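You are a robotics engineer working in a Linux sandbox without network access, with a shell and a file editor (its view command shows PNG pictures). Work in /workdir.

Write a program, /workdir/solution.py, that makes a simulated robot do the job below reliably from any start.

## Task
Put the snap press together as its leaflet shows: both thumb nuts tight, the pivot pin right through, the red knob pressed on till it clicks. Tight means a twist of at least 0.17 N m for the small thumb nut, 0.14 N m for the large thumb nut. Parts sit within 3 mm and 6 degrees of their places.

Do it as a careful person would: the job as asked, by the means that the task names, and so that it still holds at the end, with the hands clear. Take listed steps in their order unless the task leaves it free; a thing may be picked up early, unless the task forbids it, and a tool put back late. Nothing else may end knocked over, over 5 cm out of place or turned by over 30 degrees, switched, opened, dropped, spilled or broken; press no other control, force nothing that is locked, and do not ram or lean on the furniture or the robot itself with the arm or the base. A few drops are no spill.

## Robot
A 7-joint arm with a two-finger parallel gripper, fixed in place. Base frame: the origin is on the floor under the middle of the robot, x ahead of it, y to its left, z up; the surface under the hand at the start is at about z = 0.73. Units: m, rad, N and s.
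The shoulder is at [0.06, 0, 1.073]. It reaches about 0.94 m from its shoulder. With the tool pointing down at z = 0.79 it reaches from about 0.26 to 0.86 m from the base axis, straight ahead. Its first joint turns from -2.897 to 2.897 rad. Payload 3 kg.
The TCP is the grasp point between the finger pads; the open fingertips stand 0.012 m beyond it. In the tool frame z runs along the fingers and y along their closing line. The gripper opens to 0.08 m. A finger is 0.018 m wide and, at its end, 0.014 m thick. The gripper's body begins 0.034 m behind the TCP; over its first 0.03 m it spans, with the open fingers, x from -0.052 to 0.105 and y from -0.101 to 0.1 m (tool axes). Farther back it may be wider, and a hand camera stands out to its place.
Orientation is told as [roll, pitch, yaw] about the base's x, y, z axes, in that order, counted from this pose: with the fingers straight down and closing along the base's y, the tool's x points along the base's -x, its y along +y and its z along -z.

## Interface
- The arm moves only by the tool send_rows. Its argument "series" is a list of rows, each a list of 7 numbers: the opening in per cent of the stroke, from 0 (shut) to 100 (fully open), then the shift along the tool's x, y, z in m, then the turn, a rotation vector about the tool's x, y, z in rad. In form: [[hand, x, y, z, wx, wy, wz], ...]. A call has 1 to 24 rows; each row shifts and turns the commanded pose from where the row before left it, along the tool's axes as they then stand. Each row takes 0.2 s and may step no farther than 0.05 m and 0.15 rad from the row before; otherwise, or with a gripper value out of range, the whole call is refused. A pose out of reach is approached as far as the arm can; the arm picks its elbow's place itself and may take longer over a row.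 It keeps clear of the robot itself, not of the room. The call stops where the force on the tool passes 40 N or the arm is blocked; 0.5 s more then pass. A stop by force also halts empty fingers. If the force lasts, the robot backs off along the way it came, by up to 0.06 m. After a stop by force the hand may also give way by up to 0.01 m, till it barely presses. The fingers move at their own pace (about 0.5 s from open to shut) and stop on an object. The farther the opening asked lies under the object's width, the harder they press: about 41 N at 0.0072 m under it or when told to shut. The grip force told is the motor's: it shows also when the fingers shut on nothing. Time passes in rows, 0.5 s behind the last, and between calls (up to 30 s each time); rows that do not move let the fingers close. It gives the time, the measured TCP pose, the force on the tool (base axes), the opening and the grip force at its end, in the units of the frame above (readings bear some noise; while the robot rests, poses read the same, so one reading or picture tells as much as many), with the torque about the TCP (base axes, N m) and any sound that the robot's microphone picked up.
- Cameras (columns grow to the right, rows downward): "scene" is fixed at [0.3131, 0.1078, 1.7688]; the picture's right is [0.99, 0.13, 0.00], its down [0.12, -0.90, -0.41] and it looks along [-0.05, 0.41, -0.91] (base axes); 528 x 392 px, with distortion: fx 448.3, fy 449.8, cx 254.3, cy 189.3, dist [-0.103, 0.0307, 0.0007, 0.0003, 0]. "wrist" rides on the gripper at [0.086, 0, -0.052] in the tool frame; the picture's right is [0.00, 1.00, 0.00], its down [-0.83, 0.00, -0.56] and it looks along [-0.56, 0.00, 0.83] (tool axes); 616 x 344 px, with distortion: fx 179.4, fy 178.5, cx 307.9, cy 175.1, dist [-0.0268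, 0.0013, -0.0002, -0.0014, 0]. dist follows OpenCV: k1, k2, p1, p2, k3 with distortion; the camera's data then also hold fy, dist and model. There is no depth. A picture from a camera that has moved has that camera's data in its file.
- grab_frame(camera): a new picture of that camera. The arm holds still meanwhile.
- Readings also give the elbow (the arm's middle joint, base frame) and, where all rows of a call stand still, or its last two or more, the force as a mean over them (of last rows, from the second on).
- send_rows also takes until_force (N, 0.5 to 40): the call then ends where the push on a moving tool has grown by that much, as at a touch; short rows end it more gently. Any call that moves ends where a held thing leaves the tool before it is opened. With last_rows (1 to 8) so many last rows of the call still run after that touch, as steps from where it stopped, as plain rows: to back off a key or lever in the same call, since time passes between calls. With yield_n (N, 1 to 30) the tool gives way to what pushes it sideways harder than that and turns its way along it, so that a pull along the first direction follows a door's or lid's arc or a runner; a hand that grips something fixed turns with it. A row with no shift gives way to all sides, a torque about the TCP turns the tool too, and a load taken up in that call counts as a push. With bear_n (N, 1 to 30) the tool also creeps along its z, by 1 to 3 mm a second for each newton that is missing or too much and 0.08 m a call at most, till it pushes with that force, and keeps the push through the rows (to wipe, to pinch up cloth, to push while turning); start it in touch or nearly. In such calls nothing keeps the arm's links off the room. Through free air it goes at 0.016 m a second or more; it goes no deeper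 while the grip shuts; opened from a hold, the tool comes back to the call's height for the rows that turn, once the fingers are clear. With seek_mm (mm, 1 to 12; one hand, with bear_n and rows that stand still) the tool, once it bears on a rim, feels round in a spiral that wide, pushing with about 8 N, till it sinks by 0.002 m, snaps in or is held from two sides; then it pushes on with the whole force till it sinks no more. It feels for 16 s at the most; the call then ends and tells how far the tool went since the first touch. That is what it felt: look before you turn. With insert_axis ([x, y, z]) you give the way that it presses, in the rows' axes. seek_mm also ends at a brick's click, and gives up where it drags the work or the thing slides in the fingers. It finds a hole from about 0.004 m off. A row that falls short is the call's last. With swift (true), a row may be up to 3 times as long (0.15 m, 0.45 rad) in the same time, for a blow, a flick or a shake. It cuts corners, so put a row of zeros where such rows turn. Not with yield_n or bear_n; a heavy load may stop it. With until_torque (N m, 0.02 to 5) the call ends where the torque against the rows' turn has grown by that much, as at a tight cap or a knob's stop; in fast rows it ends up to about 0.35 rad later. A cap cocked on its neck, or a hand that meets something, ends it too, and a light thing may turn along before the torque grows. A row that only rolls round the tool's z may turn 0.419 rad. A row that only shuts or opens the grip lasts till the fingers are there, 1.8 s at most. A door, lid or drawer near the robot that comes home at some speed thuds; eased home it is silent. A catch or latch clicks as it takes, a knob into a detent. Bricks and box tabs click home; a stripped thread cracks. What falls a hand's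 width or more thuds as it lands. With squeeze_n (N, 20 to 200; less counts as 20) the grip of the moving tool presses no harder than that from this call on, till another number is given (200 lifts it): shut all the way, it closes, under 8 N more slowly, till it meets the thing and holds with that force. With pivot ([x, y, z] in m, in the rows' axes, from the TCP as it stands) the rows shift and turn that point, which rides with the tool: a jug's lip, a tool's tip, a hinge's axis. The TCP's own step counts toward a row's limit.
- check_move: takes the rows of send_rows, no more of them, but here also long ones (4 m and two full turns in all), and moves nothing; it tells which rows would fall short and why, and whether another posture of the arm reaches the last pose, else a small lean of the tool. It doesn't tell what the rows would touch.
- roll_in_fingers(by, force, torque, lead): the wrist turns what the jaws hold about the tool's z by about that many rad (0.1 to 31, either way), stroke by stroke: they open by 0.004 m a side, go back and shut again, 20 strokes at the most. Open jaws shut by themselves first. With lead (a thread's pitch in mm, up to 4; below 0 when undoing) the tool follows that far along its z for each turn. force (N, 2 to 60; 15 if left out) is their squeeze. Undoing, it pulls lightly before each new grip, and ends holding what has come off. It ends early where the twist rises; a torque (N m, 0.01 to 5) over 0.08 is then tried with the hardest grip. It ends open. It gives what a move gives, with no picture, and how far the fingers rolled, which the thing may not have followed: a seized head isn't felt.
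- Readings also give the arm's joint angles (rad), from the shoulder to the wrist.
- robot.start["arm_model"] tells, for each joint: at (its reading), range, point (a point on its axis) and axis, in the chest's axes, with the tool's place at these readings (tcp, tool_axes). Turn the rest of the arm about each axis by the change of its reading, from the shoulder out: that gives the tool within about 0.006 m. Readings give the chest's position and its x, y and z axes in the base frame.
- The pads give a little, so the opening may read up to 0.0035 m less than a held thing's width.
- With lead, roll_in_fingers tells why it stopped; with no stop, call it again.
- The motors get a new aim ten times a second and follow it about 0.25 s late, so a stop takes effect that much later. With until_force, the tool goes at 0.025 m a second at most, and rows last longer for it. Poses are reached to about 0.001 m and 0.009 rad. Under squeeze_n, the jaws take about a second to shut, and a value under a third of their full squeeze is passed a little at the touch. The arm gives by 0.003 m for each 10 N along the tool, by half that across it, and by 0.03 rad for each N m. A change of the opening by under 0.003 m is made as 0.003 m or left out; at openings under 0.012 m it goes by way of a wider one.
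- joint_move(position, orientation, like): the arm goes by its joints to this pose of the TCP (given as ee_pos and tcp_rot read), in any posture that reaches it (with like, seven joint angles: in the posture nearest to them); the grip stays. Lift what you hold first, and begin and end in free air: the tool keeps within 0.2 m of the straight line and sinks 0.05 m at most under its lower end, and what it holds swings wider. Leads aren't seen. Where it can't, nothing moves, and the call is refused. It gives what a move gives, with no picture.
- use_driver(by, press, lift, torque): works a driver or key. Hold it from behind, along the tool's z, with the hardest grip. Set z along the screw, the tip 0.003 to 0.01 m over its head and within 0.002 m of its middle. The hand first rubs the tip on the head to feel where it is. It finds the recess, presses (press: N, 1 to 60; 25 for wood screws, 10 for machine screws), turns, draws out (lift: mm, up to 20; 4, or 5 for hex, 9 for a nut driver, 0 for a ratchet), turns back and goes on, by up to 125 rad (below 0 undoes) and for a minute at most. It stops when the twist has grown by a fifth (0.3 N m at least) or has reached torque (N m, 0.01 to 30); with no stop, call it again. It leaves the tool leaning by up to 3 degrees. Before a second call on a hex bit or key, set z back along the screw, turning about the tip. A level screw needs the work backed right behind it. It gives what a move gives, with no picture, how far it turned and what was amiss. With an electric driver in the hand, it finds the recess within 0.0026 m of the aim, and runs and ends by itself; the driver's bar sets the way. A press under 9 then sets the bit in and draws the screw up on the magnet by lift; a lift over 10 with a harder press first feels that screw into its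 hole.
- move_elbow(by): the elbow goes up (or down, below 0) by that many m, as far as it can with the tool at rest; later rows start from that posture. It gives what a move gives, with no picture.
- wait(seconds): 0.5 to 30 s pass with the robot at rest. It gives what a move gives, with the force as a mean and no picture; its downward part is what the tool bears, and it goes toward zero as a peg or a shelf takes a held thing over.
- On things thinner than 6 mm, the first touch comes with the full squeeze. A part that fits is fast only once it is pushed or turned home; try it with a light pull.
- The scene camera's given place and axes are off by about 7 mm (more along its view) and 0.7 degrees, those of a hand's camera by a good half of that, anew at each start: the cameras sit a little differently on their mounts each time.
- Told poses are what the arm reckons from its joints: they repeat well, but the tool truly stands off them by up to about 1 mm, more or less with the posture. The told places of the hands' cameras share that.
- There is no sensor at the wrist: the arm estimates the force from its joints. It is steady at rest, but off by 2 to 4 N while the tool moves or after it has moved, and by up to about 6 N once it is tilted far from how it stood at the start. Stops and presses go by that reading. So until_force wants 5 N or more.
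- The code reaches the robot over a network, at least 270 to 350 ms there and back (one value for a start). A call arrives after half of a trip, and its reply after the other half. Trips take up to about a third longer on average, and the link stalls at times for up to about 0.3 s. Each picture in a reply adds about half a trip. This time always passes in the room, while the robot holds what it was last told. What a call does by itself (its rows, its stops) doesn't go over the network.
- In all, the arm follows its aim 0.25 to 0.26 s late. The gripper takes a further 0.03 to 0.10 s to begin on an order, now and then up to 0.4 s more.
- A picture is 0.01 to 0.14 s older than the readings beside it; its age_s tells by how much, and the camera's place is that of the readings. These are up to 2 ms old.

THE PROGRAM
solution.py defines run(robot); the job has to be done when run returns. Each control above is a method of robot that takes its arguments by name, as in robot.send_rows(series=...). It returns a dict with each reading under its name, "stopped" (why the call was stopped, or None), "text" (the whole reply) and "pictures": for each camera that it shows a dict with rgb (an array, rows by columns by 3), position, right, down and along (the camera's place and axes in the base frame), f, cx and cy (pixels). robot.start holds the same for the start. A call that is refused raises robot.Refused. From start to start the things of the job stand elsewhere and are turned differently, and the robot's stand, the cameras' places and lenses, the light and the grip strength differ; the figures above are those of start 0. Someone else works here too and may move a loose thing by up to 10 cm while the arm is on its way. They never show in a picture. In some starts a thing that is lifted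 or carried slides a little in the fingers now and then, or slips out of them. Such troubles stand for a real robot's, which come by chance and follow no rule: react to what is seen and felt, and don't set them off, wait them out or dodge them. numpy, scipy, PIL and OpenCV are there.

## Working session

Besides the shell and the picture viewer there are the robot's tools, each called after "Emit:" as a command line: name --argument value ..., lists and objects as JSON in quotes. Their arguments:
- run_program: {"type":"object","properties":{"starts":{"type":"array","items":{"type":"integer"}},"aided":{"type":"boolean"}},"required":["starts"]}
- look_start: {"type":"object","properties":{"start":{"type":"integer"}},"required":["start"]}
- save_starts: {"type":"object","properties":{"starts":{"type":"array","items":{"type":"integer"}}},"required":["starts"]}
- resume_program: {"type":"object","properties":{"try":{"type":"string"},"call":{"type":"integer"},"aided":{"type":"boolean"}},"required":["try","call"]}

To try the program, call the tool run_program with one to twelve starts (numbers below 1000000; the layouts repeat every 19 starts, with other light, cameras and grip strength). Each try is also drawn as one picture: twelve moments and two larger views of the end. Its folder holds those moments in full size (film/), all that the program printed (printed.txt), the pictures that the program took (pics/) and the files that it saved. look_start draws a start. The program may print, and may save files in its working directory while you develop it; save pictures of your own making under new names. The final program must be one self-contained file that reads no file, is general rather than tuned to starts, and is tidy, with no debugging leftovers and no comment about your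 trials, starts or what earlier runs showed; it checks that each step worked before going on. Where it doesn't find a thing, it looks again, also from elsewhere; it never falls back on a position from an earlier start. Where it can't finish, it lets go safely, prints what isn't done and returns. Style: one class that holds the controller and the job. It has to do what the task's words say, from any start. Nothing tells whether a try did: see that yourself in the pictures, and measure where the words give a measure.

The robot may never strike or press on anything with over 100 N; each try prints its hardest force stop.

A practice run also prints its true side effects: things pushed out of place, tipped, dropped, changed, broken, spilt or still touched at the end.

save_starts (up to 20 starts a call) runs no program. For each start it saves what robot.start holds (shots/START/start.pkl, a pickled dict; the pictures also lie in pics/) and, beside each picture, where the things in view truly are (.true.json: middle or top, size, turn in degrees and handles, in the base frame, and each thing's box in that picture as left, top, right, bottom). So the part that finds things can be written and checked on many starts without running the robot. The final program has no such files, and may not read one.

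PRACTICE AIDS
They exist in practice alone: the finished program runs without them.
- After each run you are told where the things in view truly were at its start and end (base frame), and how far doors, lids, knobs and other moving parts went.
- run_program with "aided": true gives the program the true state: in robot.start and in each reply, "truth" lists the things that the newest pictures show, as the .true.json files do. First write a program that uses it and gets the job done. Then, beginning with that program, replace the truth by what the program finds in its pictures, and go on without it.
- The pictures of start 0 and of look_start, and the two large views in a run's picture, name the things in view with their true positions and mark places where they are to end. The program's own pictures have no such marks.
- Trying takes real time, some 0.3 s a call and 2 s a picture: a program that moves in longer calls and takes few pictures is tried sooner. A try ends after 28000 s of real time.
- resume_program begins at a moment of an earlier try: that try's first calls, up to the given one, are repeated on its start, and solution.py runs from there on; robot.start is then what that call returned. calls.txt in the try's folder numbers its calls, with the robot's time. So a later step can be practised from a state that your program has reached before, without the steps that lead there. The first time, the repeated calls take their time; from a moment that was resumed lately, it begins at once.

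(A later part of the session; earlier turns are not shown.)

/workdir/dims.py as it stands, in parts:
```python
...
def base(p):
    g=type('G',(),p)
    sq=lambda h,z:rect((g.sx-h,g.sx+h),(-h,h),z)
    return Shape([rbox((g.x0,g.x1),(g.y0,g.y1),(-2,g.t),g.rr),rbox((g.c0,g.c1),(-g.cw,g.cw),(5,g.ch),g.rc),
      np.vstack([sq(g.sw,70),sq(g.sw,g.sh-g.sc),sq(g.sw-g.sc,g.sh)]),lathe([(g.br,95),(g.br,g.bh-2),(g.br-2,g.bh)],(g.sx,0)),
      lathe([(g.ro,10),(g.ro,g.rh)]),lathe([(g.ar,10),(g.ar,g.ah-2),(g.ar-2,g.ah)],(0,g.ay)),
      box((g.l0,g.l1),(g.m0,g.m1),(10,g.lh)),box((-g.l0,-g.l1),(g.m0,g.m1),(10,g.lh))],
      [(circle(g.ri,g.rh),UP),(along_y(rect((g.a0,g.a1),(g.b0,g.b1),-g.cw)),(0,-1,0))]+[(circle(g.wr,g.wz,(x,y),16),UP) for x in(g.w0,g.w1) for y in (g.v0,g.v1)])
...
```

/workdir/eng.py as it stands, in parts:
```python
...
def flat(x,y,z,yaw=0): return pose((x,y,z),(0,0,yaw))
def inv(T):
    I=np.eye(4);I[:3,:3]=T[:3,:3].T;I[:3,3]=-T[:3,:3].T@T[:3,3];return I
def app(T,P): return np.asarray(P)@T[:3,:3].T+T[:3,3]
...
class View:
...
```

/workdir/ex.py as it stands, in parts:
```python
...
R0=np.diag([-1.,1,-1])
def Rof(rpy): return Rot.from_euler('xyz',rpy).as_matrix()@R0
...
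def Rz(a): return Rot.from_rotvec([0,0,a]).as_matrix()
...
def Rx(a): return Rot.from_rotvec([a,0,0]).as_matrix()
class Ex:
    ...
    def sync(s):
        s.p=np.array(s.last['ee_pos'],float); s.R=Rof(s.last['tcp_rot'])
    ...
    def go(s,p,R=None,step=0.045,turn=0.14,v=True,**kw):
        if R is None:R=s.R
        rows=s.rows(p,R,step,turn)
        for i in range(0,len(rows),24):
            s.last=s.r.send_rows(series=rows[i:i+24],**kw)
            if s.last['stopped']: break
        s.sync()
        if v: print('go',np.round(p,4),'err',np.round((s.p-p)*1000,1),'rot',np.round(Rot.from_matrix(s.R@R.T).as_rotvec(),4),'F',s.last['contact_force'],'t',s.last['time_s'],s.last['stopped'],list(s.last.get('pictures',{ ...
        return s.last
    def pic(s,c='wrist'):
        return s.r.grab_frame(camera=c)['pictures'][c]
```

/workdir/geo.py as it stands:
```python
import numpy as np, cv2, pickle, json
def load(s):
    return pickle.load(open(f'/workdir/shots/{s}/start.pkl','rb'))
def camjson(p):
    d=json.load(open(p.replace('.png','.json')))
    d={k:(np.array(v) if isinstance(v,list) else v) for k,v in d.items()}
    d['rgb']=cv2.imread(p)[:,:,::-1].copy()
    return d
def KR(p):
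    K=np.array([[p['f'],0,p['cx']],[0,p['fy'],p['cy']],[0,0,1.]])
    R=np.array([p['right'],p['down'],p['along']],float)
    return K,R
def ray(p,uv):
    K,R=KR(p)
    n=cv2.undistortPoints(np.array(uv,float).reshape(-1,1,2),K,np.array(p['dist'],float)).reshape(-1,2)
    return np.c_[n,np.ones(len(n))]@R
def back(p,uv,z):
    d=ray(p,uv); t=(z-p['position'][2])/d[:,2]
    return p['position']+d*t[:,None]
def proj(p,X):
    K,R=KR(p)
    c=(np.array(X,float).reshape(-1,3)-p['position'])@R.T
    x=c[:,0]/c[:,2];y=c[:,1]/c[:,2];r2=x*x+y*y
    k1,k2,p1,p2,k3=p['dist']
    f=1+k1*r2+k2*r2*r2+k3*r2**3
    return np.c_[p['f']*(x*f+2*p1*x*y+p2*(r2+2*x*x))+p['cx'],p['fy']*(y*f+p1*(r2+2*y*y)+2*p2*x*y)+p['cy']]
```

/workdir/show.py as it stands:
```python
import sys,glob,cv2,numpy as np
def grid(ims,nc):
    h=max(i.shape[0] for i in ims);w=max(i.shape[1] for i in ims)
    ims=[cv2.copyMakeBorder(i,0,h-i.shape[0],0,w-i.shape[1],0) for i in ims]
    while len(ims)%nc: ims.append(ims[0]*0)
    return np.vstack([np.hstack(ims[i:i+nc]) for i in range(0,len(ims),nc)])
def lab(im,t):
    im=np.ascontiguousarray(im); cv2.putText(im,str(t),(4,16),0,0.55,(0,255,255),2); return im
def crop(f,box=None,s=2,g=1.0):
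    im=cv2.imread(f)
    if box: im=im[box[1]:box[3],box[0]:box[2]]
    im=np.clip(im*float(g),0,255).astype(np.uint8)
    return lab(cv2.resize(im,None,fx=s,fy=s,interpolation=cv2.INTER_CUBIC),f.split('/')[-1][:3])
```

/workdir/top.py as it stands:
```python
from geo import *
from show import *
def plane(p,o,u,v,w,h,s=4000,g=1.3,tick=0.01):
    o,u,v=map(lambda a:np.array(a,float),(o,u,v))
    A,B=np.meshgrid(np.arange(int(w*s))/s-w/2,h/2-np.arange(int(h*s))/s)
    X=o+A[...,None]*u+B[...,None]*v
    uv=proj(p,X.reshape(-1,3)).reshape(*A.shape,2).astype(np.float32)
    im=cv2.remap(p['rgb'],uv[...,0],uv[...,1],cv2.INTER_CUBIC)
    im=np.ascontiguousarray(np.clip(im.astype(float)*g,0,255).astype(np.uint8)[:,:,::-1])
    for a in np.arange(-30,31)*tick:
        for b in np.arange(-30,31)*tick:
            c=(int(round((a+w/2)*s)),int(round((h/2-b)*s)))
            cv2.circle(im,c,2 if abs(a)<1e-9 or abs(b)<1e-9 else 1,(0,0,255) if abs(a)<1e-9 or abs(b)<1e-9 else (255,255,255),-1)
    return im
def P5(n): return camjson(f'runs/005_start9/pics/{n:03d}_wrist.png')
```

View /workdir/v/c.png

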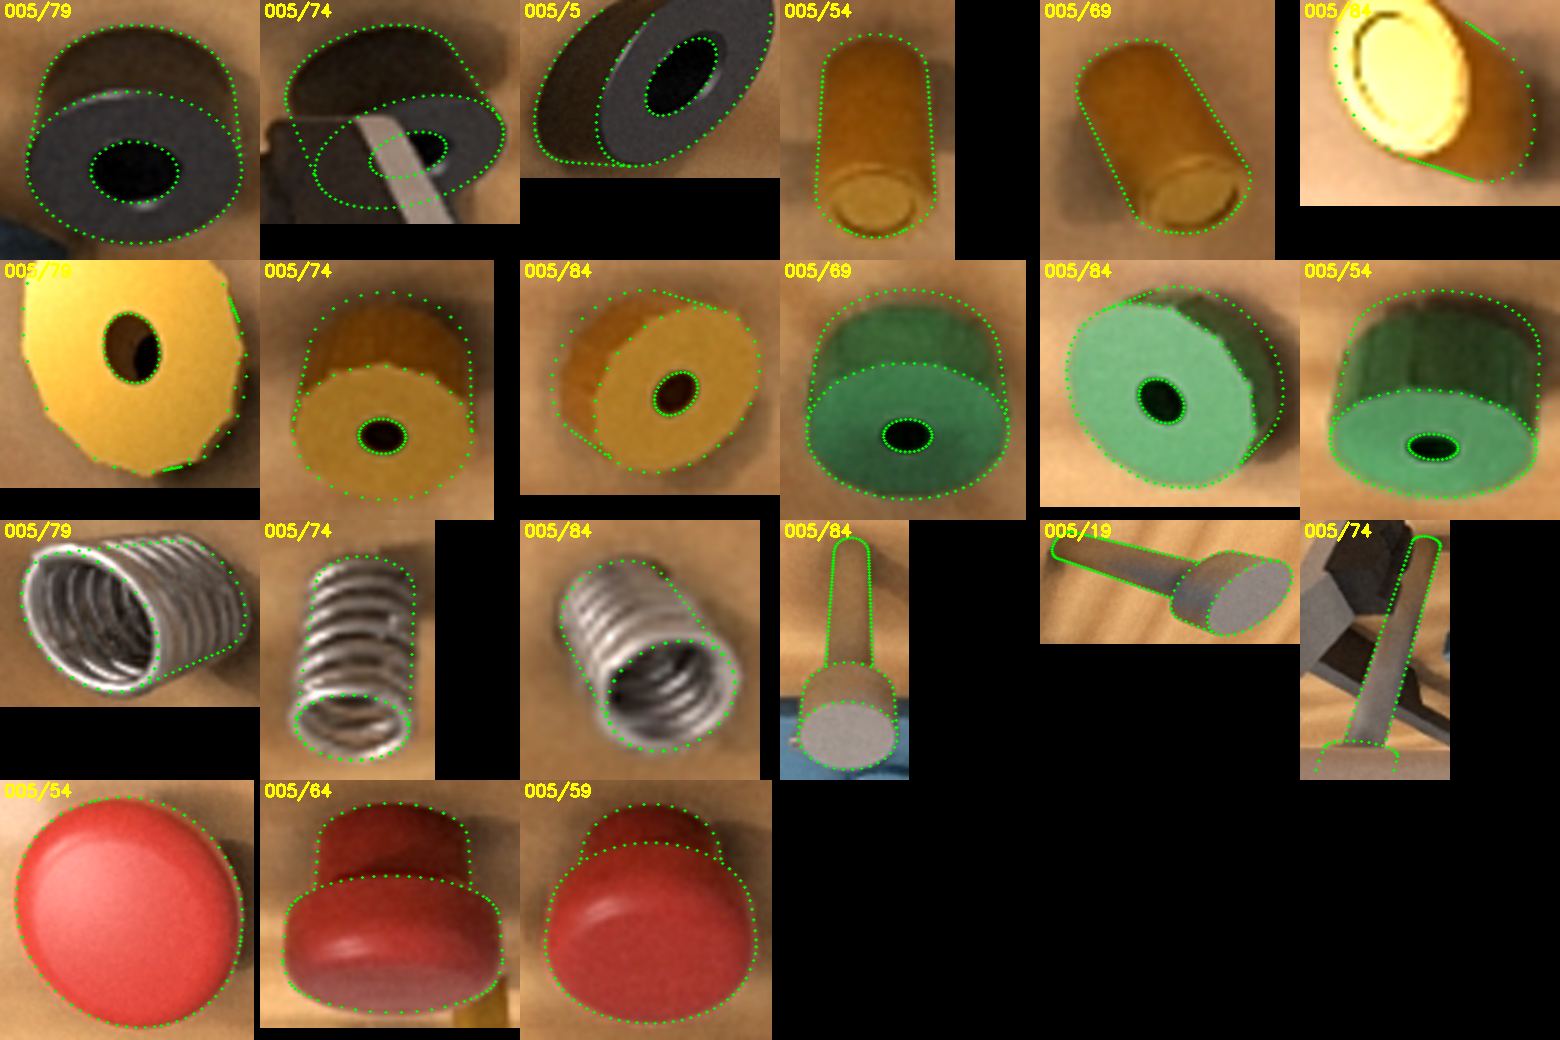

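View /workdir/v/b.png

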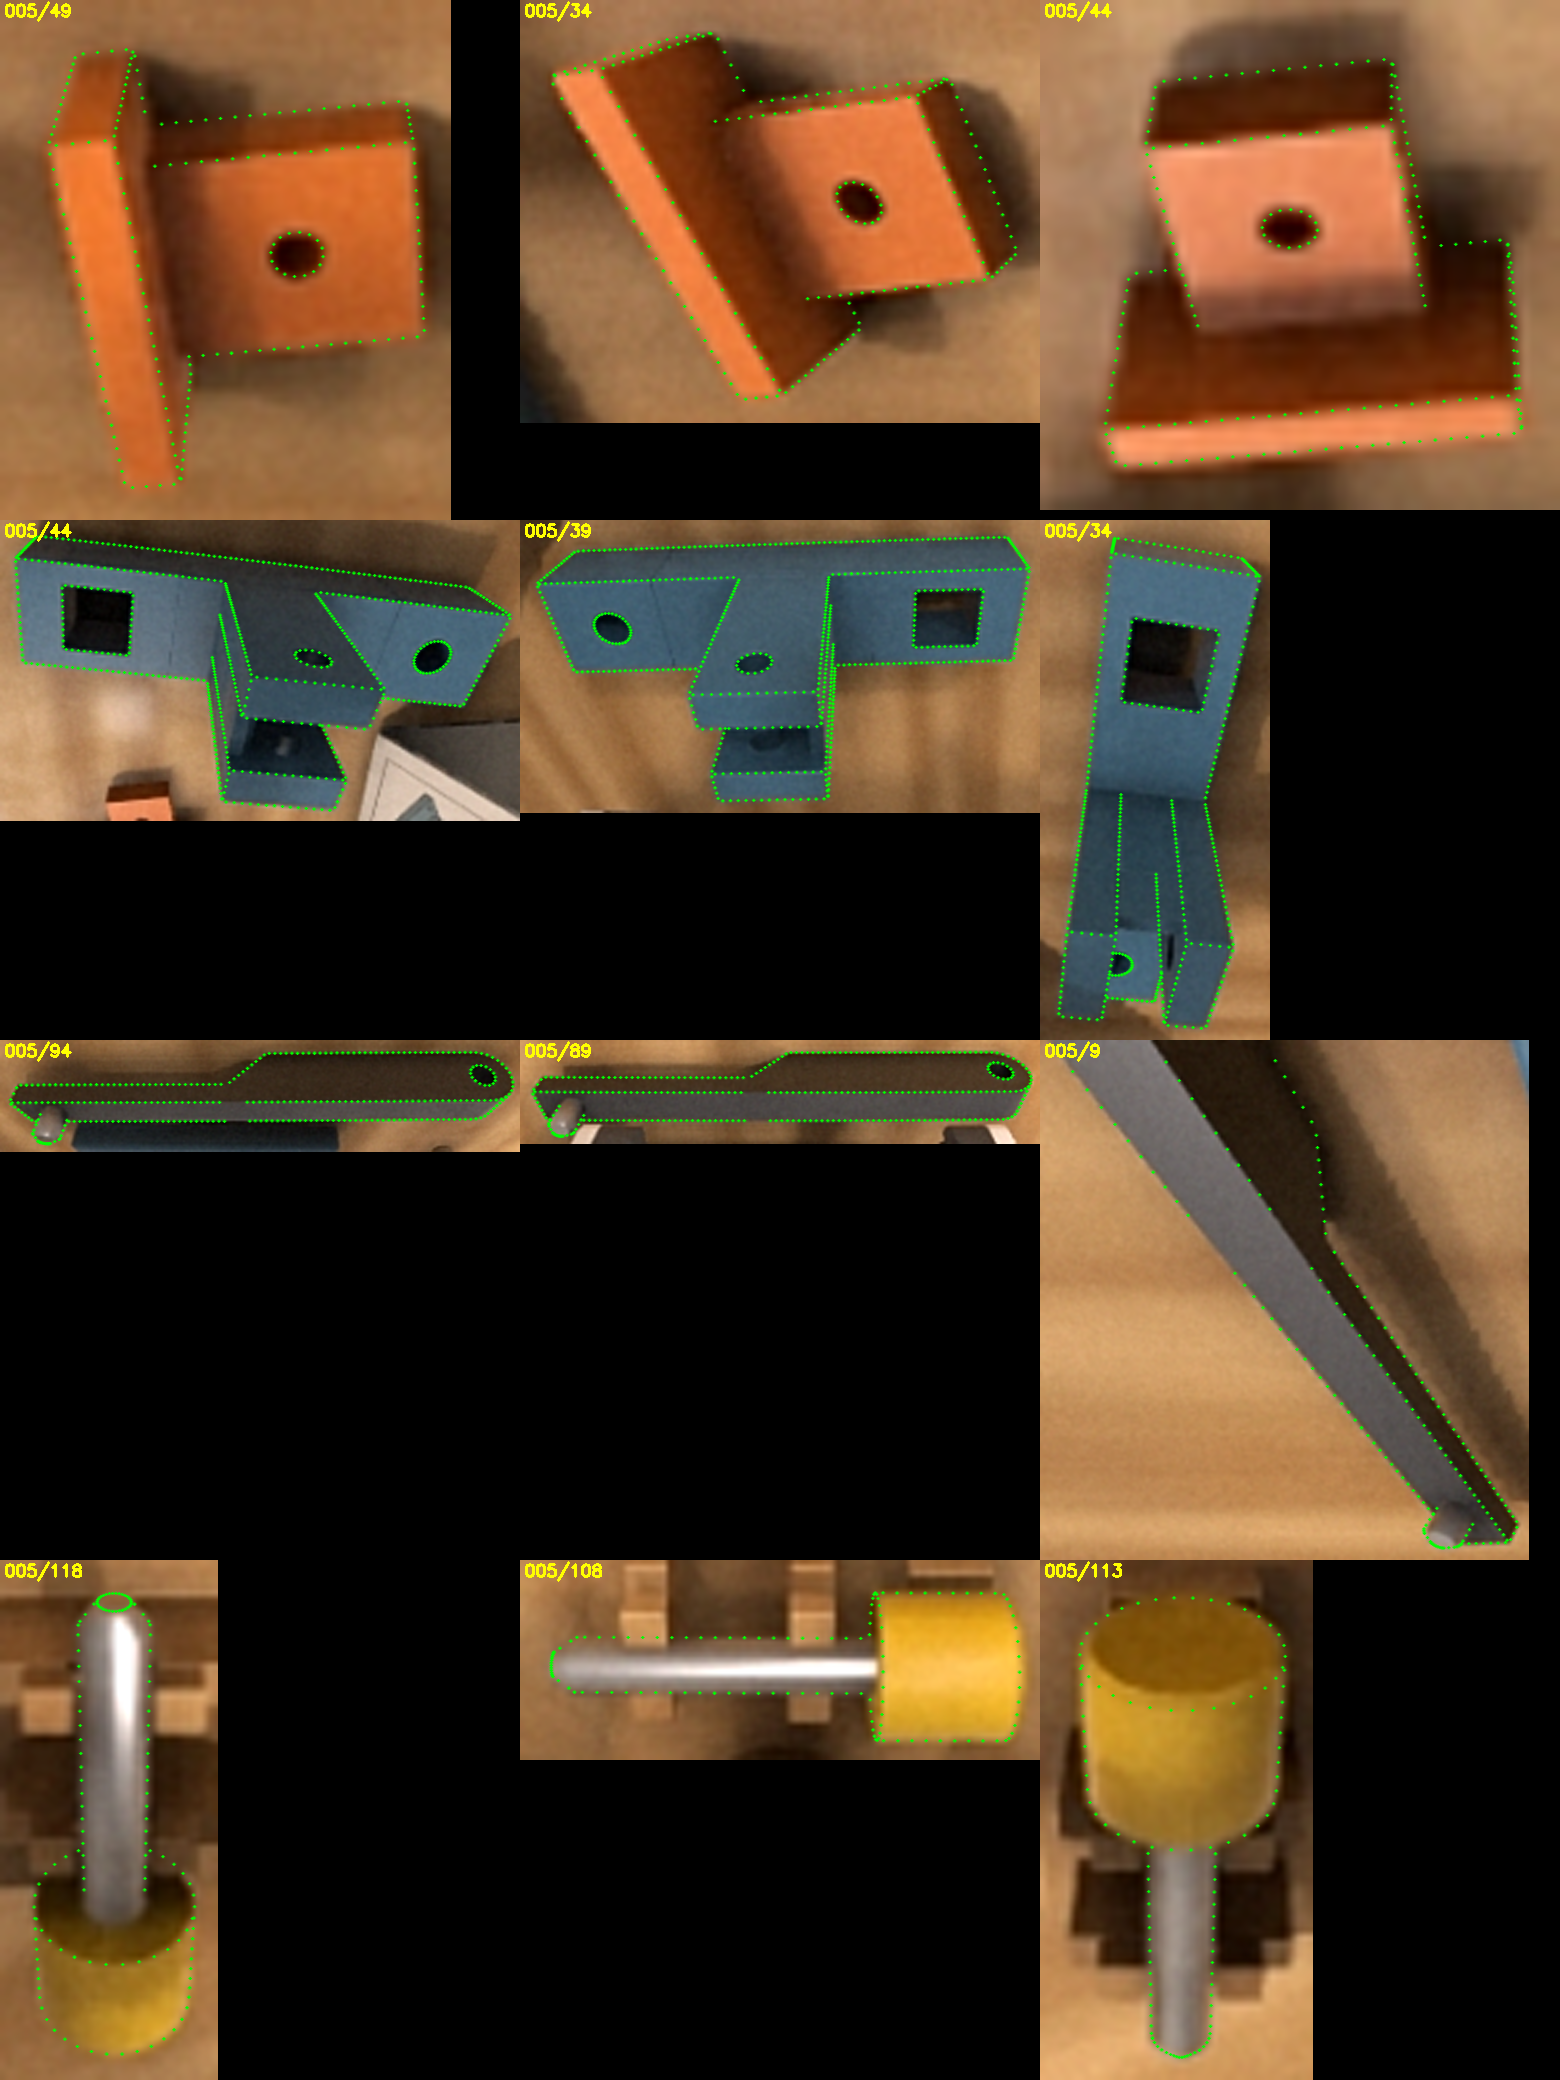

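```bash
cd /workdir; export OMP_NUM_THREADS=1 OPENBLAS_NUM_THREADS=1; cat > d4.py <<'E'
from dims import *
from geo import load,back
import json
par,Tb,cam=pickle.load(open('b2.pkl','rb'))
B=base(par)
def sil(v,sh,T,shape):
    m=np.zeros(shape,np.uint8)
    for vs in sh.verts: cv2.fillConvexPoly(m,cv2.convexHull((v.proj(app(T,vs))*8).astype(np.int32)),1,8,3)
    return m
from scipy.optimize import minimize
res={}
for s in range(19):
    d=load(s);p=d['pictures']['scene'];v=View(p)
    im=v.im+4;blue=((np.log(im[...,2]/im[...,0])>0.25)&(np.log(im[...,1]/im[...,0])>0.12)).astype(np.uint8)
    blue=cv2.morphologyEx(blue,cv2.MORPH_CLOSE,np.ones((3,3)))
    n,l,st,c=cv2.connectedComponentsWithStats(blue);k=1+st[1:,4].argmax();m=(l==k)
    c0=back(p,[c[k]],0.75)[0]
    def cost(q):
        a=sil(v,B,flat(q[0]/1000,q[1]/1000,.73,q[2]/100)@flat(.05,-.015,0),m.shape)>0
        return -(a&m).sum()/(a|m).sum()
    az=np.arctan2(c0[1],c0[0])-np.pi/2
    best=min([minimize(cost,x0,method='Nelder-Mead',options=dict(initial_simplex=x0+np.vstack([np.zeros(3),np.eye(3)*12]))) for x0 in [np.array([c0[0]*1000,c0[1]*1000,(az+a)*100]) for a in (-.4,0,.4)]],key=lambda r:r.fun)
    q=best.x;T=flat(q[0]/1000,q[1]/1000,.73,q[2]/100)@flat(.05,-.015,0)
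    th=json.load(open(f'shots/{s}/pics/000_scene.true.json'))['things']
    e=np.median([np.array(t['centre'])-back(p,[[(t['box'][0]+t['box'][2])/2,(t['box'][1]+t['box'][3])/2]],t['centre'][2])[0] for t in th if 'box' in t and 'cone' not in t['name']],0)
    T[:2,3]+=e[:2];res[s]=T
    S=np.array(d['chest position'])+d['arm_model']['point'][0]
    print(s,'iou',round(-best.fun,2),T[:2,3].round(3),'yaw',round(np.degrees(q[2]/100)),'rel',round(np.degrees(q[2]/100-az)),'S',S.round(3),'d ring/stud/spig/knob',[round(np.linalg.norm(app(T,x)[:2]-S[:2]),3) for x in ([0,0,0],[0,.056,0],[-.115,0,0],[.088,0,0])],'camerr',(e[:2]*1000).round())
    print('     ',' '.join(f"{t['name'].split()[-1][:3]}({app(inv(T),t['centre'])[0]*1000:.0f},{app(inv(T),t['centre'])[1]*1000:.0f}"+(f"|{np.linalg.norm(t['centre'][:2]-S[:2]):.3f})" if np.linalg.norm(t['centre'][:2]-S[:2])>0.775 else ')') for t in th if 'cone' not in t['name']))
pickle.dump(res,open('bases.pkl','wb'))
E
python3 d4.py
```

```text
0 iou 0.79 [0.489 0.542] yaw -46 rel -6 S [0.06  0.    1.073] d ring/stud/spig/knob [np.float64(0.691), np.float64(0.747), np.float64(0.715), np.float64(0.685)] camerr [-11.  -1.]
      hol(-314,-267) die(-291,-189) gui(-43,-185) hea(-287,-32) spr(153,95|0.783) ram(-130,115|0.830) lev(133,-145) pin(249,3) nut(-165,-91) nut(-69,-103) kno(101,24)
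1 iou 0.83 [ 0.678 -0.013] yaw -91 rel -2 S [0.06  0.    1.073] d ring/stud/spig/knob [np.float64(0.618), np.float64(0.674), np.float64(0.629), np.float64(0.625)] camerr [-2. 23.]
      hol(-241,34) die(-29,-184) gui(-131,-134) hea(-430,-88) spr(116,94) ram(260,-87) lev(129,-86) pin(280,13) nut(-206,-134) nut(-24,-124) kno(204,-232)
2 iou 0.88 [ 0.679 -0.065] yaw -90 rel 1 S [0.06  0.    1.073] d ring/stud/spig/knob [np.float64(0.623), np.float64(0.679), np.float64(0.621), np.float64(0.638)] camerr [-3.  1.]
      hol(-18,-111) die(65,-310) gui(-382,-110) hea(-251,-41) spr(-74,-195) ram(121,-106) lev(319,-128) pin(200,22) nut(-141,-176) nut(114,-163) kno(47,-82) sta(174,21)
3 iou 0.75 [0.562 0.541] yaw -45 rel -3 S [0.06  0.    1.073] d ring/stud/spig/knob [np.float64(0.738), np.float64(0.794), np.float64(0.751), np.float64(0.74)] camerr [ 7. -7.]
      hol(-245,-55) die(92,27) gui(-292,-140) hea(-325,57|0.869) spr(-194,51|0.818) ram(-87,-143) lev(88,-222) pin(242,-11) nut(-59,-236) nut(-25,-144) kno(203,-124)
4 iou 0.8 [0.632 0.474] yaw -44 rel 5 S [0.06  0.    1.073] d ring/stud/spig/knob [np.float64(0.743), np.float64(0.798), np.float64(0.739), np.float64(0.757)] camerr [13. -3.]
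      hol(-154,-244) die(52,118|0.866) gui(-344,-199) hea(-270,-21) spr(95,46|0.804) ram(-34,-25) lev(134,-65) pin(258,-44) nut(-231,-153) nut(-35,-116) kno(82,-65)
5 iou 0.83 [0.681 0.037] yaw -88 rel -6 S [0.06  0.    1.073] d ring/stud/spig/knob [np.float64(0.621), np.float64(0.677), np.float64(0.634), np.float64(0.626)] camerr [  0. -14.]
      hol(-13,104) die(-315,-192) gui(-221,-4) hea(-129,-280) spr(-117,-102) ram(285,17) lev(238,-89) pin(206,36) nut(-120,-153) nut(53,-189) kno(124,-211)
6 iou 0.85 [0.523 0.506] yaw -44 rel -3 S [0.06  0.    1.073] d ring/stud/spig/knob [np.float64(0.686), np.float64(0.742), np.float64(0.699), np.float64(0.689)] camerr [  1. -21.]
      hol(-105,-235) die(114,-110) gui(-142,-143) hea(-380,27|0.817) spr(-41,-100) ram(-32,100|0.788) lev(203,-180) pin(235,15) nut(21,-109) nut(2,-164) kno(117,69)
7 iou 0.88 [0.488 0.538] yaw -47 rel -9 S [0.06  0.    1.073] d ring/stud/spig/knob [np.float64(0.687), np.float64(0.743), np.float64(0.713), np.float64(0.68)] camerr [ -2. -17.]
      hol(-196,-41) die(-12,111|0.799) gui(-304,-187) hea(-372,1|0.829) spr(-134,-224) ram(197,-91) lev(-4,-187) pin(173,-10) nut(-81,-93) nut(48,-117) kno(162,-165)
8 iou 0.84 [ 0.726 -0.062] yaw -90 rel 2 S [ 0.06  -0.     1.073] d ring/stud/spig/knob [np.float64(0.669), np.float64(0.725), np.float64(0.668), np.float64(0.684)] camerr [ 1. -2.]
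      hol(-127,-269) die(-359,-8) gui(-195,50) hea(-318,-176) spr(183,-48) ram(-49,-107) lev(162,-179) pin(170,46) nut(-215,-59) nut(44,-183) kno(20,-115)
9 iou 0.83 [ 0.673 -0.01 ] yaw -91 rel -3 S [0.06  0.    1.073] d ring/stud/spig/knob [np.float64(0.613), np.float64(0.669), np.float64(0.623), np.float64(0.619)] camerr [-10.   8.]
      hol(-132,-91) die(75,-225) gui(-223,28) hea(-333,72) spr(-37,-127) ram(23,-114) lev(106,-10) pin(275,-65) nut(-60,-172) nut(97,-161) kno(96,-293)
10 iou 0.73 [0.525 0.506] yaw -46 rel -3 S [0.06  0.    1.073] d ring/stud/spig/knob [np.float64(0.687), np.float64(0.743), np.float64(0.704), np.float64(0.688)] camerr [-5.  3.]
      hol(-224,-53) die(56,-134) gui(-327,-107) hea(-298,18|0.781) spr(-189,91|0.811) ram(303,28) lev(180,-167) pin(237,100|0.811) nut(8,-139) nut(29,-256) kno(109,4)
11 iou 0.8 [0.56  0.469] yaw -46 rel 0 S [ 0.06  -0.     1.073] d ring/stud/spig/knob [np.float64(0.685), np.float64(0.741), np.float64(0.694), np.float64(0.692)] camerr [10.  8.]
      hol(-299,-245) die(-132,-81) gui(-410,-160) hea(-252,23) spr(81,-114) ram(167,105|0.809) lev(273,-92) pin(180,-17) nut(-103,-125) nut(-7,-115) kno(44,-242)
12 iou 0.85 [ 0.678 -0.068] yaw -90 rel 1 S [0.06  0.    1.073] d ring/stud/spig/knob [np.float64(0.621), np.float64(0.677), np.float64(0.62), np.float64(0.637)] camerr [ 5. -0.]
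      hol(-98,-153) die(-292,-169) gui(-181,-182) hea(-327,13) spr(-115,-96) ram(129,-98) lev(210,-174) pin(223,-1) nut(-234,-99) nut(63,-185) kno(86,-25) sta(198,7)
13 iou 0.87 [0.592 0.437] yaw -45 rel 6 S [0.06  0.    1.073] d ring/stud/spig/knob [np.float64(0.688), np.float64(0.744), np.float64(0.687), np.float64(0.702)] camerr [5. 9.]
      hol(-95,103|0.789) die(-219,-145) gui(-146,-257) hea(-218,-1) spr(84,-233) ram(304,79|0.850) lev(176,-65) pin(283,13|0.782) nut(-72,-179) nut(-24,-125) kno(157,-159)
14 iou 0.81 [0.631 0.47 ] yaw -45 rel 5 S [0.06  0.    1.073] d ring/stud/spig/knob [np.float64(0.74), np.float64(0.796), np.float64(0.738), np.float64(0.753)] camerr [-1.  3.]
      hol(-440,-40|0.789) die(-198,-50) gui(-254,-159) hea(-288,6) spr(-155,105|0.846) ram(241,-59) lev(85,-138) pin(157,-13) nut(-28,-156) nut(-147,-112) kno(190,-132)
15 iou 0.82 [0.487 0.541] yaw -43 rel -5 S [0.06  0.    1.073] d ring/stud/spig/knob [np.float64(0.689), np.float64(0.745), np.float64(0.707), np.float64(0.688)] camerr [22. -3.]
      hol(-172,-189) die(-173,107|0.825) gui(-319,-225) hea(-245,-9) spr(339,-35) ram(157,-115) lev(174,-62) pin(217,24) nut(-14,-97) nut(86,-134) kno(190,-192)
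16 iou 0.83 [0.528 0.503] yaw -45 rel -4 S [0.06  0.    1.073] d ring/stud/spig/knob [np.float64(0.687), np.float64(0.743), np.float64(0.7), np.float64(0.69)] camerr [ 16. -10.]
      hol(-202,-193) die(54,-74) gui(-246,-84) hea(-337,-185) spr(102,62) ram(-89,93|0.788) lev(192,120|0.824) pin(206,53) nut(-44,-130) nut(-26,-195) kno(147,-117) sta(179,51)
17 iou 0.84 [0.594 0.503] yaw -46 rel 1 S [0.06  0.    1.073] d ring/stud/spig/knob [np.float64(0.734), np.float64(0.79), np.float64(0.741), np.float64(0.741)] camerr [-7.  3.]
      hol(-384,19|0.839) die(-226,3) gui(-315,-83) hea(-186,-209) spr(198,-35) ram(72,-33) lev(78,65|0.804) pin(271,87|0.869) nut(-47,-104) nut(43,-217) kno(-20,-171)
18 iou 0.82 [0.524 0.505] yaw -45 rel -3 S [0.06  0.    1.073] d ring/stud/spig/knob [np.float64(0.686), np.float64(0.742), np.float64(0.701), np.float64(0.687)] camerr [-2. -5.]
      hol(-287,41|0.794) die(82,54) gui(-186,-253) hea(-392,-177) spr(294,-46) ram(234,-91) lev(-130,-94) pin(268,40) nut(-52,-215) nut(-8,-151) kno(82,-279)
```

```bash
cd /workdir; cat > solution.py <<'E'
import sys; sys.path.insert(0,'/workdir')
from ex import *
np.set_printoptions(suppress=True,linewidth=200)
class E2(Ex):
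    def go(s,p,R=None,step=0.045,turn=0.14,tag='',extra=0,**kw):
        if R is None:R=s.R
        rows=s.rows(p,R,step,turn)+[[s.hand,0,0,0,0,0,0]]*extra
        for i in range(0,len(rows),24):
            s.last=s.r.send_rows(series=rows[i:i+24],**kw)
            if s.last['stopped']: break
        l=s.last
        mp=np.array(l['ee_pos']);mR=Rof(l['tcp_rot'])
        if l['stopped']: s.sync()
        else: s.p=np.array(p,float);s.R=R
        print(tag,np.round(p,4),'err',np.round((mp-p)*1000,1),'rot',np.round(Rot.from_matrix(mR@R.T).as_rotvec()*1000,0),'F',l['contact_force'],l['torque'],'t',l['time_s'],l['stopped'])
        return l
def run(robot):
    e=E2(robot)
    for p,yaw in (([0.6,0.0,0.9],1.57),([0.7,0.1,0.92],0.0),([0.55,0.3,0.9],0.5)):
        p=np.array(p);R=Rz(yaw)@R0
        e.go(p,R); e.go(p,R,tag='same'); e.go(p,R,tag='same',extra=4)
        for k in range(4): e.go(p+[0.0003*(k+1),0,0],R,tag='dx')
        for k in range(3): e.go(p+[0.0012,0.0003*(k+1),0],R,tag='dy')
        for k in range(3): e.go(p,Rx(0.004*(k+1))@R,tag='rx')
        e.go(p+[0,0,-0.02],R,step=0.004,tag='down')
    e.go([0.7,0.0,0.92],R0)
    for x in (0.84,0.85,0.855,0.86,0.865,0.87):
        c=robot.check_move(series=e.rows([x,0,0.7825],R0,step=1))
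        print(x,c['text'].replace('\n',' | ')[:600],[k for k in c])
    # hand's back against the column
    R=Rz(np.pi/2)@R0
    e.go([0.674,-0.05,0.88],R)
    e.go([0.674,-0.04,0.765],R)
    l=e.go([0.674,0.01,0.765],R,step=0.003,until_force=5); print(l['text'])
    e.go([0.674,-0.04,0.765],R)
    e.go([0.674,-0.04,0.88],R)
    # hand's underside on the column
    e.go([0.674,-0.035,0.88],R0)
    l=e.go([0.674,-0.035,0.76],R0,step=0.005,until_force=5); print(l['text'])
    e.go([0.674,-0.035,0.88],R0)
    # fingertips on the plate
    e.hand=0
    e.go([0.64,-0.045,0.76],R)
    l=e.go([0.64,-0.045,0.75],R,step=0.001,until_force=5); print(l['text'])
    e.go([0.64,-0.045,0.80],R)
    for h in (0,25,50,100):
        e.hand=h; l=e.go(e.p,R,extra=3); print(l['width'],l['finger_force']); e.pic()
E
```

```text
(no output)
```

Emit:
run_program --starts '[9]' --aided true

```text
start 9: the program ran to its end; ended at 95 s after 68 calls; force stops 1, the hardest at 40 N; side effects: none; picture: runs/006_start9/film.png
truly, at the start (base frame, m): die holder middle [0.584, 0.124, 0.74], turned -28.0 degrees; lower die middle [0.447, -0.081, 0.741], turned -179.0 degrees; hem guide middle [0.704, 0.213, 0.743], turned 6.0 degrees; press head middle [0.75, 0.322, 0.774], turned -8.0 degrees; return spring middle [0.546, 0.029, 0.743], turned -118.0 degrees; press ram middle [0.558, -0.031, 0.772], turned -149.0 degrees; press lever middle [0.661, -0.116, 0.745], turned 2.0 degrees; pivot pin middle [0.603, -0.284, 0.76], turned -129.0 degrees; small thumb nut middle [0.502, 0.053, 0.739], turned -176.0 degrees; large thumb nut middle [0.51, -0.104, 0.739], turned 160.0 degrees; palm knob middle [0.378, -0.101, 0.743], turned -39.0 degrees
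truly, at the end (base frame, m): die holder middle [0.584, 0.124, 0.74], turned -28.0 degrees; lower die middle [0.447, -0.081, 0.741], turned -179.0 degrees; hem guide middle [0.704, 0.213, 0.743], turned 6.0 degrees; press head middle [0.75, 0.322, 0.774], turned -8.0 degrees; press ram middle [0.549, -0.062, 0.739], turned 178.0 degrees; press lever middle [0.661, -0.116, 0.745], turned 2.0 degrees; pivot pin middle [0.603, -0.284, 0.76], turned -129.0 degrees; small thumb nut middle [0.502, 0.053, 0.739], turned -176.0 degrees; large thumb nut middle [0.51, -0.104, 0.739], turned 160.0 degrees; palm knob middle [0.378, -0.101, 0.743], turned -39.0 degrees; tool stand middle [0.62, -0.264, 0.753], turned -129.0 degrees; snap press leaflet middle [0.915, 0.058, 0.863], turned -88.0 degrees; cone seat middle [0.68, -0.412, 0.735], turned -90.0 degrees; cone seat middle [0.77, -0.412, 0.735], turned -90.0 degrees
 t 78.7 stopped in row 23: the force on the tool changed by as much as was asked; the commanded pose now lies on the row's line, as far along as the tool got
time_s: 78.7
ee_pos: [0.6751, -0.0345, 0.7758]
tcp_rot: [0.0, 0.002, 0.0]
contact_force: [-0.7, -0.9, 0.4]
torque: [0.07, -0.19, -0.02]
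width: 0.0799
finger_force: 0.2
joint angles: [0.237, 0.696, -0.29, 1.923, 0.347, 0.571, -0.283]
elbow: [0.322, 0.039, 1.2649]
joints allow a turn about the tool's z of: [2.793, -4.189]
chest position: [0.0001, 0.0002, 1.0732]
chest axes: [[1.0, 0.0, 0.0], [0.0, 1.0, 0.0], [0.0, 0.0, 1.0]]
stops so far: 1, the hardest at 40 N
stopped in row 23: the force on the tool changed by as much as was asked; the commanded pose now lies on the row's line, as far along as the tool got
 [ 0.674 -0.035  0.88 ] err [-1.2  0.1 -0.6] rot [-2.  3. -2.] F [-0.2, 0.5, -0.5] [-0.08, -0.16, 0.13] t 80.1 None
 [ 0.64  -0.045  0.76 ] err [ 2.3 -2.9 14.6] rot [ 3. 59.  8.] F [-0.1, -3.3, 28.7] [0.12, 2.41, 0.58] t 83.4 None
 [ 0.64  -0.045  0.75 ] err [ 2.  -3.7 23.6] rot [ 4. 71. 15.] F [-0.6, -0.5, 0.6] [0.19, -0.17, 0.08] t 85.1 stopped in row 4: the force on the tool changed by as much as was asked; the commanded pose now lies on the row's line, as far along as the tool got
time_s: 85.1
ee_pos: [0.642, -0.0487, 0.7736]
tcp_rot: [0.071, -0.005, 1.586]
contact_force: [-0.6, -0.5, 0.6]
torque: [0.19, -0.17, 0.08]
width: 0.0
finger_force: 25.0
joint angles: [-0.058, 0.625, -0.024, 2.007, 0.023, 0.583, -1.684]
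elbow: [0.3109, -0.0169, 1.2809]
joints allow a turn about the tool's z of: [4.363, -2.618]
chest position: [0.0, 0.0002, 1.0732]
chest axes: [[1.0, 0.0, 0.0001], [0.0, 1.0, 0.0], [-0.0001, 0.0, 1.0]]
stops so far: 1, the hardest at 40 N
stopped in row 4: the force on the tool changed by as much as was asked; the commanded pose now lies on the row's line, as far along as the tool got
 [ 0.64  -0.045  0.8  ] err [-0.5  0.3 -0.8] rot [-2. -5. -4.] F [0.4, 0.3, -1.3] [0.04, 0.02, 0.04] t 86.2 None
 [ 0.64  -0.045  0.8  ] err [-0.1  0.3 -0.7] rot [-2. -5. -2.] F [-0.3, 0.4, -0.5] [0.02, -0.05, 0.06] t 87.8 None
0.0 24.3
 [ 0.64  -0.045  0.8  ] err [-0.1  0.3 -0.6] rot [-2. -5. -2.] F [-0.3, 0.5, -0.4] [0.02, -0.05, 0.06] t 90.2 None
0.0201 0.1
 [ 0.64  -0.045  0.8  ] err [-0.1  0.3 -0.6] rot [-2. -5. -2.] F [-0.3, 0.5, -0.4] [0.01, -0.07, 0.05] t 92.4 None
0.0399 0.1
 [ 0.64  -0.045  0.8  ] err [-0.1  0.3 -0.6] rot [-2. -5. -2.] F [-0.3, 0.4, -0.4] [0.02, -0.05, 0.07] t 94.8 None
0.0799 0.0
```

```bash
cd /workdir; cat $(ls -d runs/*|tail -1)/printed.txt | grep -v -E "^(chest|elbow|joint|time_s|width|finger_f)" | cut -c1-420
```

```text
 [0.6 0.  0.9] err [ 0.6 -0.3  0.5] rot [-2. -0.  6.] F [-0.1, 1.1, -0.8] [-0.25, -0.09, 0.12] t 3.1 None
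same [0.6 0.  0.9] err [ 0.3 -0.1  0.6] rot [-2. -2.  1.] F [-0.9, 0.9, -0.6] [-0.21, -0.15, 0.12] t 4.2 None
same [0.6 0.  0.9] err [ 0.3 -0.2  0.6] rot [-2. -2.  1.] F [-0.9, 0.9, -0.7] [-0.17, -0.16, 0.13] t 6.0 None
dx [0.6003 0.     0.9   ] err [ 0.  -0.1  0.6] rot [-2. -2.  1.] F [-1.0, 0.9, -0.7] [-0.19, -0.17, 0.11] t 7.1 None
dx [0.6006 0.     0.9   ] err [-0.3 -0.2  0.6] rot [-2. -2.  1.] F [-1.0, 0.9, -0.7] [-0.19, -0.15, 0.11] t 8.1 None
dx [0.6009 0.     0.9   ] err [-0.6 -0.2  0.6] rot [-2. -2.  1.] F [-1.0, 0.8, -0.6] [-0.17, -0.16, 0.11] t 9.2 None
dx [0.6012 0.     0.9   ] err [-0.3 -0.3  0.8] rot [-2. -2.  1.] F [-2.4, 0.8, 0.7] [-0.12, -0.3, 0.14] t 10.2 None
dy [0.6012 0.0003 0.9   ] err [-0.3 -0.6  0.8] rot [-2. -2.  1.] F [-2.4, 0.8, 0.7] [-0.13, -0.29, 0.13] t 11.2 None
dy [0.6012 0.0006 0.9   ] err [0.3 0.3 0.7] rot [-2. -2.  1.] F [-1.6, 0.5, -0.9] [-0.09, -0.29, 0.11] t 12.2 None
dy [0.6012 0.0009 0.9   ] err [ 0.3 -0.1  0.8] rot [-2. -2.  1.] F [-1.6, 0.5, -0.9] [-0.1, -0.28, 0.11] t 13.3 None
rx [0.6 0.  0.9] err [0.1 0.1 1. ] rot [-6. -2.  1.] F [-0.9, 0.6, -0.4] [-0.04, -0.21, 0.1] t 14.3 None
rx [0.6 0.  0.9] err [0.1 0.2 0.9] rot [-1. -5.  1.] F [-1.0, -0.2, -0.4] [0.06, -0.19, 0.08] t 15.4 None
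rx [0.6 0.  0.9] err [0.  0.1 0.8] rot [-2.  3.  1.] F [-0.6, -1.1, -0.2] [0.14, -0.08, 0.05] t 16.4 None
down [0.6  0.   0.88] err [ 0.3 -0.   0.7] rot [-2.  0.  1.] F [0.6, -0.2, 0.6] [0.06, -0.09, 0.12] t 18.5 None
 [0.7  0.1  0.92] err [0.  0.4 0.3] rot [0. 3. 0.] F [-1.4, 0.1, 0.1] [0.01, -0.51, 0.1] t 21.7 None
same [0.7  0.1  0.92] err [-0.1  0.5  0.5] rot [-0.  3.  4.] F [-0.9, -0.5, 0.0] [0.06, -0.45, 0.12] t 22.7 None
same [0.7  0.1  0.92] err [-0.1  0.5  0.5] rot [-0.  3.  4.] F [-0.9, -0.4, 0.0] [0.04, -0.44, 0.12] t 24.6 None
dx [0.7003 0.1    0.92  ] err [-0.4  0.5  0.5] rot [-0.  3.  4.] F [-0.9, -0.5, 0.0] [0.06, -0.45, 0.13] t 25.6 None
dx [0.7006 0.1    0.92  ] err [ 0.4 -0.3  0.3] rot [-0.  3.  4.] F [-0.2, -0.6, -1.3] [0.08, -0.34, 0.09] t 26.6 None
dx [0.7009 0.1    0.92  ] err [ 0.1 -0.3  0.4] rot [-0.  3.  4.] F [-0.2, -0.6, -1.3] [0.09, -0.34, 0.09] t 27.6 None
dx [0.7012 0.1    0.92  ] err [-0.2 -0.3  0.4] rot [-0.  3.  4.] F [-0.2, -0.7, -1.2] [0.1, -0.35, 0.09] t 28.6 None
dy [0.7012 0.1003 0.92  ] err [-0.1  0.5  0.6] rot [-0.  3.  4.] F [-1.3, -0.2, -0.5] [0.05, -0.43, 0.08] t 29.6 None
dy [0.7012 0.1006 0.92  ] err [-0.1  0.2  0.6] rot [-0.  3.  4.] F [-1.3, -0.2, -0.6] [0.04, -0.44, 0.07] t 30.6 None
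dy [0.7012 0.1009 0.92  ] err [-0.1 -0.1  0.6] rot [-0.  3.  4.] F [-1.3, -0.2, -0.5] [0.06, -0.42, 0.08] t 31.6 None
rx [0.7  0.1  0.92] err [-0.2  0.5  0.7] rot [-4.  2.  4.] F [-0.9, 0.7, 1.1] [0.08, -0.39, 0.1] t 32.7 None
rx [0.7  0.1  0.92] err [-0.3  0.5  0.6] rot [ 1. -0. -5.] F [-0.7, 0.1, -1.9] [0.16, -0.36, 0.08] t 33.7 None
rx [0.7  0.1  0.92] err [-0.3  0.4  0.5] rot [-3.  0. -5.] F [-0.7, 0.1, -2.1] [0.18, -0.36, 0.07] t 34.8 None
down [0.7 0.1 0.9] err [-0.3  0.   0.7] rot [ 0.  4. -5.] F [0.1, 1.1, -0.5] [-0.09, -0.05, 0.32] t 36.7 None
 [0.55 0.3  0.9 ] err [-0.1  0.2  0.8] rot [-3. -4. -4.] F [-0.3, -0.8, -1.2] [0.14, -0.19, 0.27] t 38.8 None
same [0.55 0.3  0.9 ] err [0.  0.3 0.7] rot [-1. -2. -6.] F [-1.6, -0.4, -0.5] [0.04, -0.32, 0.19] t 39.8 None
same [0.55 0.3  0.9 ] err [0.  0.3 0.8] rot [-1. -2. -6.] F [-1.6, -0.4, -0.4] [0.04, -0.32, 0.2] t 41.6 None
dx [0.5503 0.3    0.9   ] err [-0.3  0.3  0.8] rot [-1. -2. -6.] F [-1.6, -0.4, -0.5] [0.04, -0.33, 0.19] t 42.7 None
dx [0.5506 0.3    0.9   ] err [0.2 0.6 1. ] rot [-1. -2. -6.] F [0.0, 0.4, 0.5] [-0.12, -0.18, 0.23] t 43.7 None
dx [0.5509 0.3    0.9   ] err [-0.1  0.7  1.1] rot [-1. -2. -6.] F [0.1, 0.5, 0.5] [-0.11, -0.17, 0.24] t 44.7 None
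dx [0.5512 0.3    0.9   ] err [-0.4  0.7  1. ] rot [-1. -2. -6.] F [0.1, 0.5, 0.5] [-0.11, -0.18, 0.23] t 45.8 None
dy [0.5512 0.3003 0.9   ] err [-0.4  0.4  1. ] rot [-1. -2. -6.] F [0.1, 0.4, 0.5] [-0.1, -0.18, 0.23] t 46.8 None
dy [0.5512 0.3006 0.9   ] err [0. 1. 1.] rot [-1. -2. -6.] F [-0.2, 0.7, 0.2] [-0.22, -0.25, 0.28] t 47.8 None
dy [0.5512 0.3009 0.9   ] err [0.  0.6 0.9] rot [-1. -2. -6.] F [-0.2, 0.7, 0.1] [-0.2, -0.25, 0.28] t 48.8 None
rx [0.55 0.3  0.9 ] err [-0.1  1.   0.8] rot [-5. -2. -6.] F [1.1, -0.2, 0.0] [-0.06, -0.05, 0.29] t 49.8 None
rx [0.55 0.3  0.9 ] err [0.2 0.7 0.9] rot [4. 2. 3.] F [1.0, 0.5, -0.1] [-0.07, -0.03, 0.1] t 50.8 None
rx [0.55 0.3  0.9 ] err [0.2 0.5 0.9] rot [-0.  2.  3.] F [1.0, 0.7, -0.1] [-0.08, -0.03, 0.09] t 51.9 None
down [0.55 0.3  0.88] err [0.4 0.7 1.2] rot [-2. -1.  2.] F [0.2, 0.2, 0.8] [-0.11, -0.19, 0.17] t 53.9 None
 [0.7  0.   0.92] err [-0.1  0.7  1. ] rot [ 5. -2. -4.] F [0.3, 0.2, -0.9] [-0.08, -0.05, 0.07] t 56.3 None
0.84 every row is in reach ['stopped', 'text', 'every row is in reach', 'truth', 'pictures']
0.85 every row is in reach ['stopped', 'text', 'every row is in reach', 'truth', 'pictures']
0.855 every row is in reach ['stopped', 'text', 'every row is in reach', 'truth', 'pictures']
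0.86 every row is in reach ['stopped', 'text', 'every row is in reach', 'truth', 'pictures']
0.865 every row is in reach ['stopped', 'text', 'every row is in reach', 'truth', 'pictures']
0.87 would fall short: row 1 (row 1: the arm is stretched; short by 0.009 m and 0.0 rad; no clear posture reaches the last pose from here; it does with the tool turned by [0.0, -0.524, 0.0] rad about the base axes) ['stopped', 'text', 'would fall short', 'truth', 'pictures']
 [ 0.674 -0.05   0.88 ] err [0.  1.1 1.2] rot [ 5. -2.  0.] F [-1.0, 1.6, -1.5] [-0.08, -0.35, -0.04] t 61.5 None
 [ 0.674 -0.04   0.765] err [-0.2  0.9  0.6] rot [3. 2. 1.] F [-1.0, 0.1, -0.2] [-0.08, -0.29, 0.08] t 63.0 None
 [0.674 0.01  0.765] err [-0.3  0.8  1.1] rot [3. 0. 1.] F [0.6, 0.0, -1.0] [-0.12, -0.17, 0.2] t 67.3 None
ee_pos: [0.6737, 0.0108, 0.7661]
tcp_rot: [0.0, -0.003, 1.572]
contact_force: [0.6, 0.0, -1.0]
torque: [-0.12, -0.17, 0.2]
 [ 0.674 -0.04   0.765] err [-0.9 34.5  0.6] rot [ 3. -2.  1.] F [-1.4, -1.2, -0.8] [0.08, -0.3, 0.28] t 68.5 stopped in row 2: the force on the tool passed its limit at 40 N (the readings are from after the stop); the commanded pose is now the measured one
 [ 0.674 -0.04   0.88 ] err [0.1 0.1 0.7] rot [2. 4. 2.] F [0.4, -0.3, -0.3] [0.11, -0.12, 0.04] t 70.0 None
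 [ 0.674 -0.035  0.88 ] err [0.9 0.4 0.9] rot [-2.  2.  0.] F [0.4, -0.4, 0.3] [0.2, -0.24, 0.15] t 73.3 None
 [ 0.674 -0.035  0.76 ] err [ 1.1  0.5 15.8] rot [0. 2. 0.] F [-0.7, -0.9, 0.4] [0.07, -0.19, -0.02] t 78.7 stopped in row 23: the force on the tool changed by as much as was asked; the commanded pose now lies on the row's line, as far along as the tool got
ee_pos: [0.6751, -0.0345, 0.7758]
tcp_rot: [0.0, 0.002, 0.0]
contact_force: [-0.7, -0.9, 0.4]
torque: [0.07, -0.19, -0.02]
stops so far: 1, the hardest at 40 N
stopped in row 23: the force on the tool changed by as much as was asked; the commanded pose now lies on the row's line, as far along as the tool got
 [ 0.674 -0.035  0.88 ] err [-1.2  0.1 -0.6] rot [-2.  3. -2.] F [-0.2, 0.5, -0.5] [-0.08, -0.16, 0.13] t 80.1 None
 [ 0.64  -0.045  0.76 ] err [ 2.3 -2.9 14.6] rot [ 3. 59.  8.] F [-0.1, -3.3, 28.7] [0.12, 2.41, 0.58] t 83.4 None
 [ 0.64  -0.045  0.75 ] err [ 2.  -3.7 23.6] rot [ 4. 71. 15.] F [-0.6, -0.5, 0.6] [0.19, -0.17, 0.08] t 85.1 stopped in row 4: the force on the tool changed by as much as was asked; the commanded pose now lies on the row's line, as far along as the tool got
ee_pos: [0.642, -0.0487, 0.7736]
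tcp_rot: [0.071, -0.005, 1.586]
contact_force: [-0.6, -0.5, 0.6]
torque: [0.19, -0.17, 0.08]
stops so far: 1, the hardest at 40 N
stopped in row 4: the force on the tool changed by as much as was asked; the commanded pose now lies on the row's line, as far along as the tool got
 [ 0.64  -0.045  0.8  ] err [-0.5  0.3 -0.8] rot [-2. -5. -4.] F [0.4, 0.3, -1.3] [0.04, 0.02, 0.04] t 86.2 None
 [ 0.64  -0.045  0.8  ] err [-0.1  0.3 -0.7] rot [-2. -5. -2.] F [-0.3, 0.4, -0.5] [0.02, -0.05, 0.06] t 87.8 None
0.0 24.3
 [ 0.64  -0.045  0.8  ] err [-0.1  0.3 -0.6] rot [-2. -5. -2.] F [-0.3, 0.5, -0.4] [0.02, -0.05, 0.06] t 90.2 None
0.0201 0.1
 [ 0.64  -0.045  0.8  ] err [-0.1  0.3 -0.6] rot [-2. -5. -2.] F [-0.3, 0.5, -0.4] [0.01, -0.07, 0.05] t 92.4 None
0.0399 0.1
 [ 0.64  -0.045  0.8  ] err [-0.1  0.3 -0.6] rot [-2. -5. -2.] F [-0.3, 0.4, -0.4] [0.02, -0.05, 0.07] t 94.8 None
0.0799 0.0
```

```bash
cd /workdir; python3 - <<'E'
from top import *
import glob
fs=sorted(glob.glob('runs/006_start9/pics/*_wrist.png'))[1:]
cv2.imwrite('v/a.png',grid([crop(f,(130,190,490,344),2.2,1.5) for f in fs]+[crop(fs[3],(170,220,260,300),6,2.0),crop(fs[1],(250,220,360,300),6,2.0)],2))
E
```

```text
(no output)
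```

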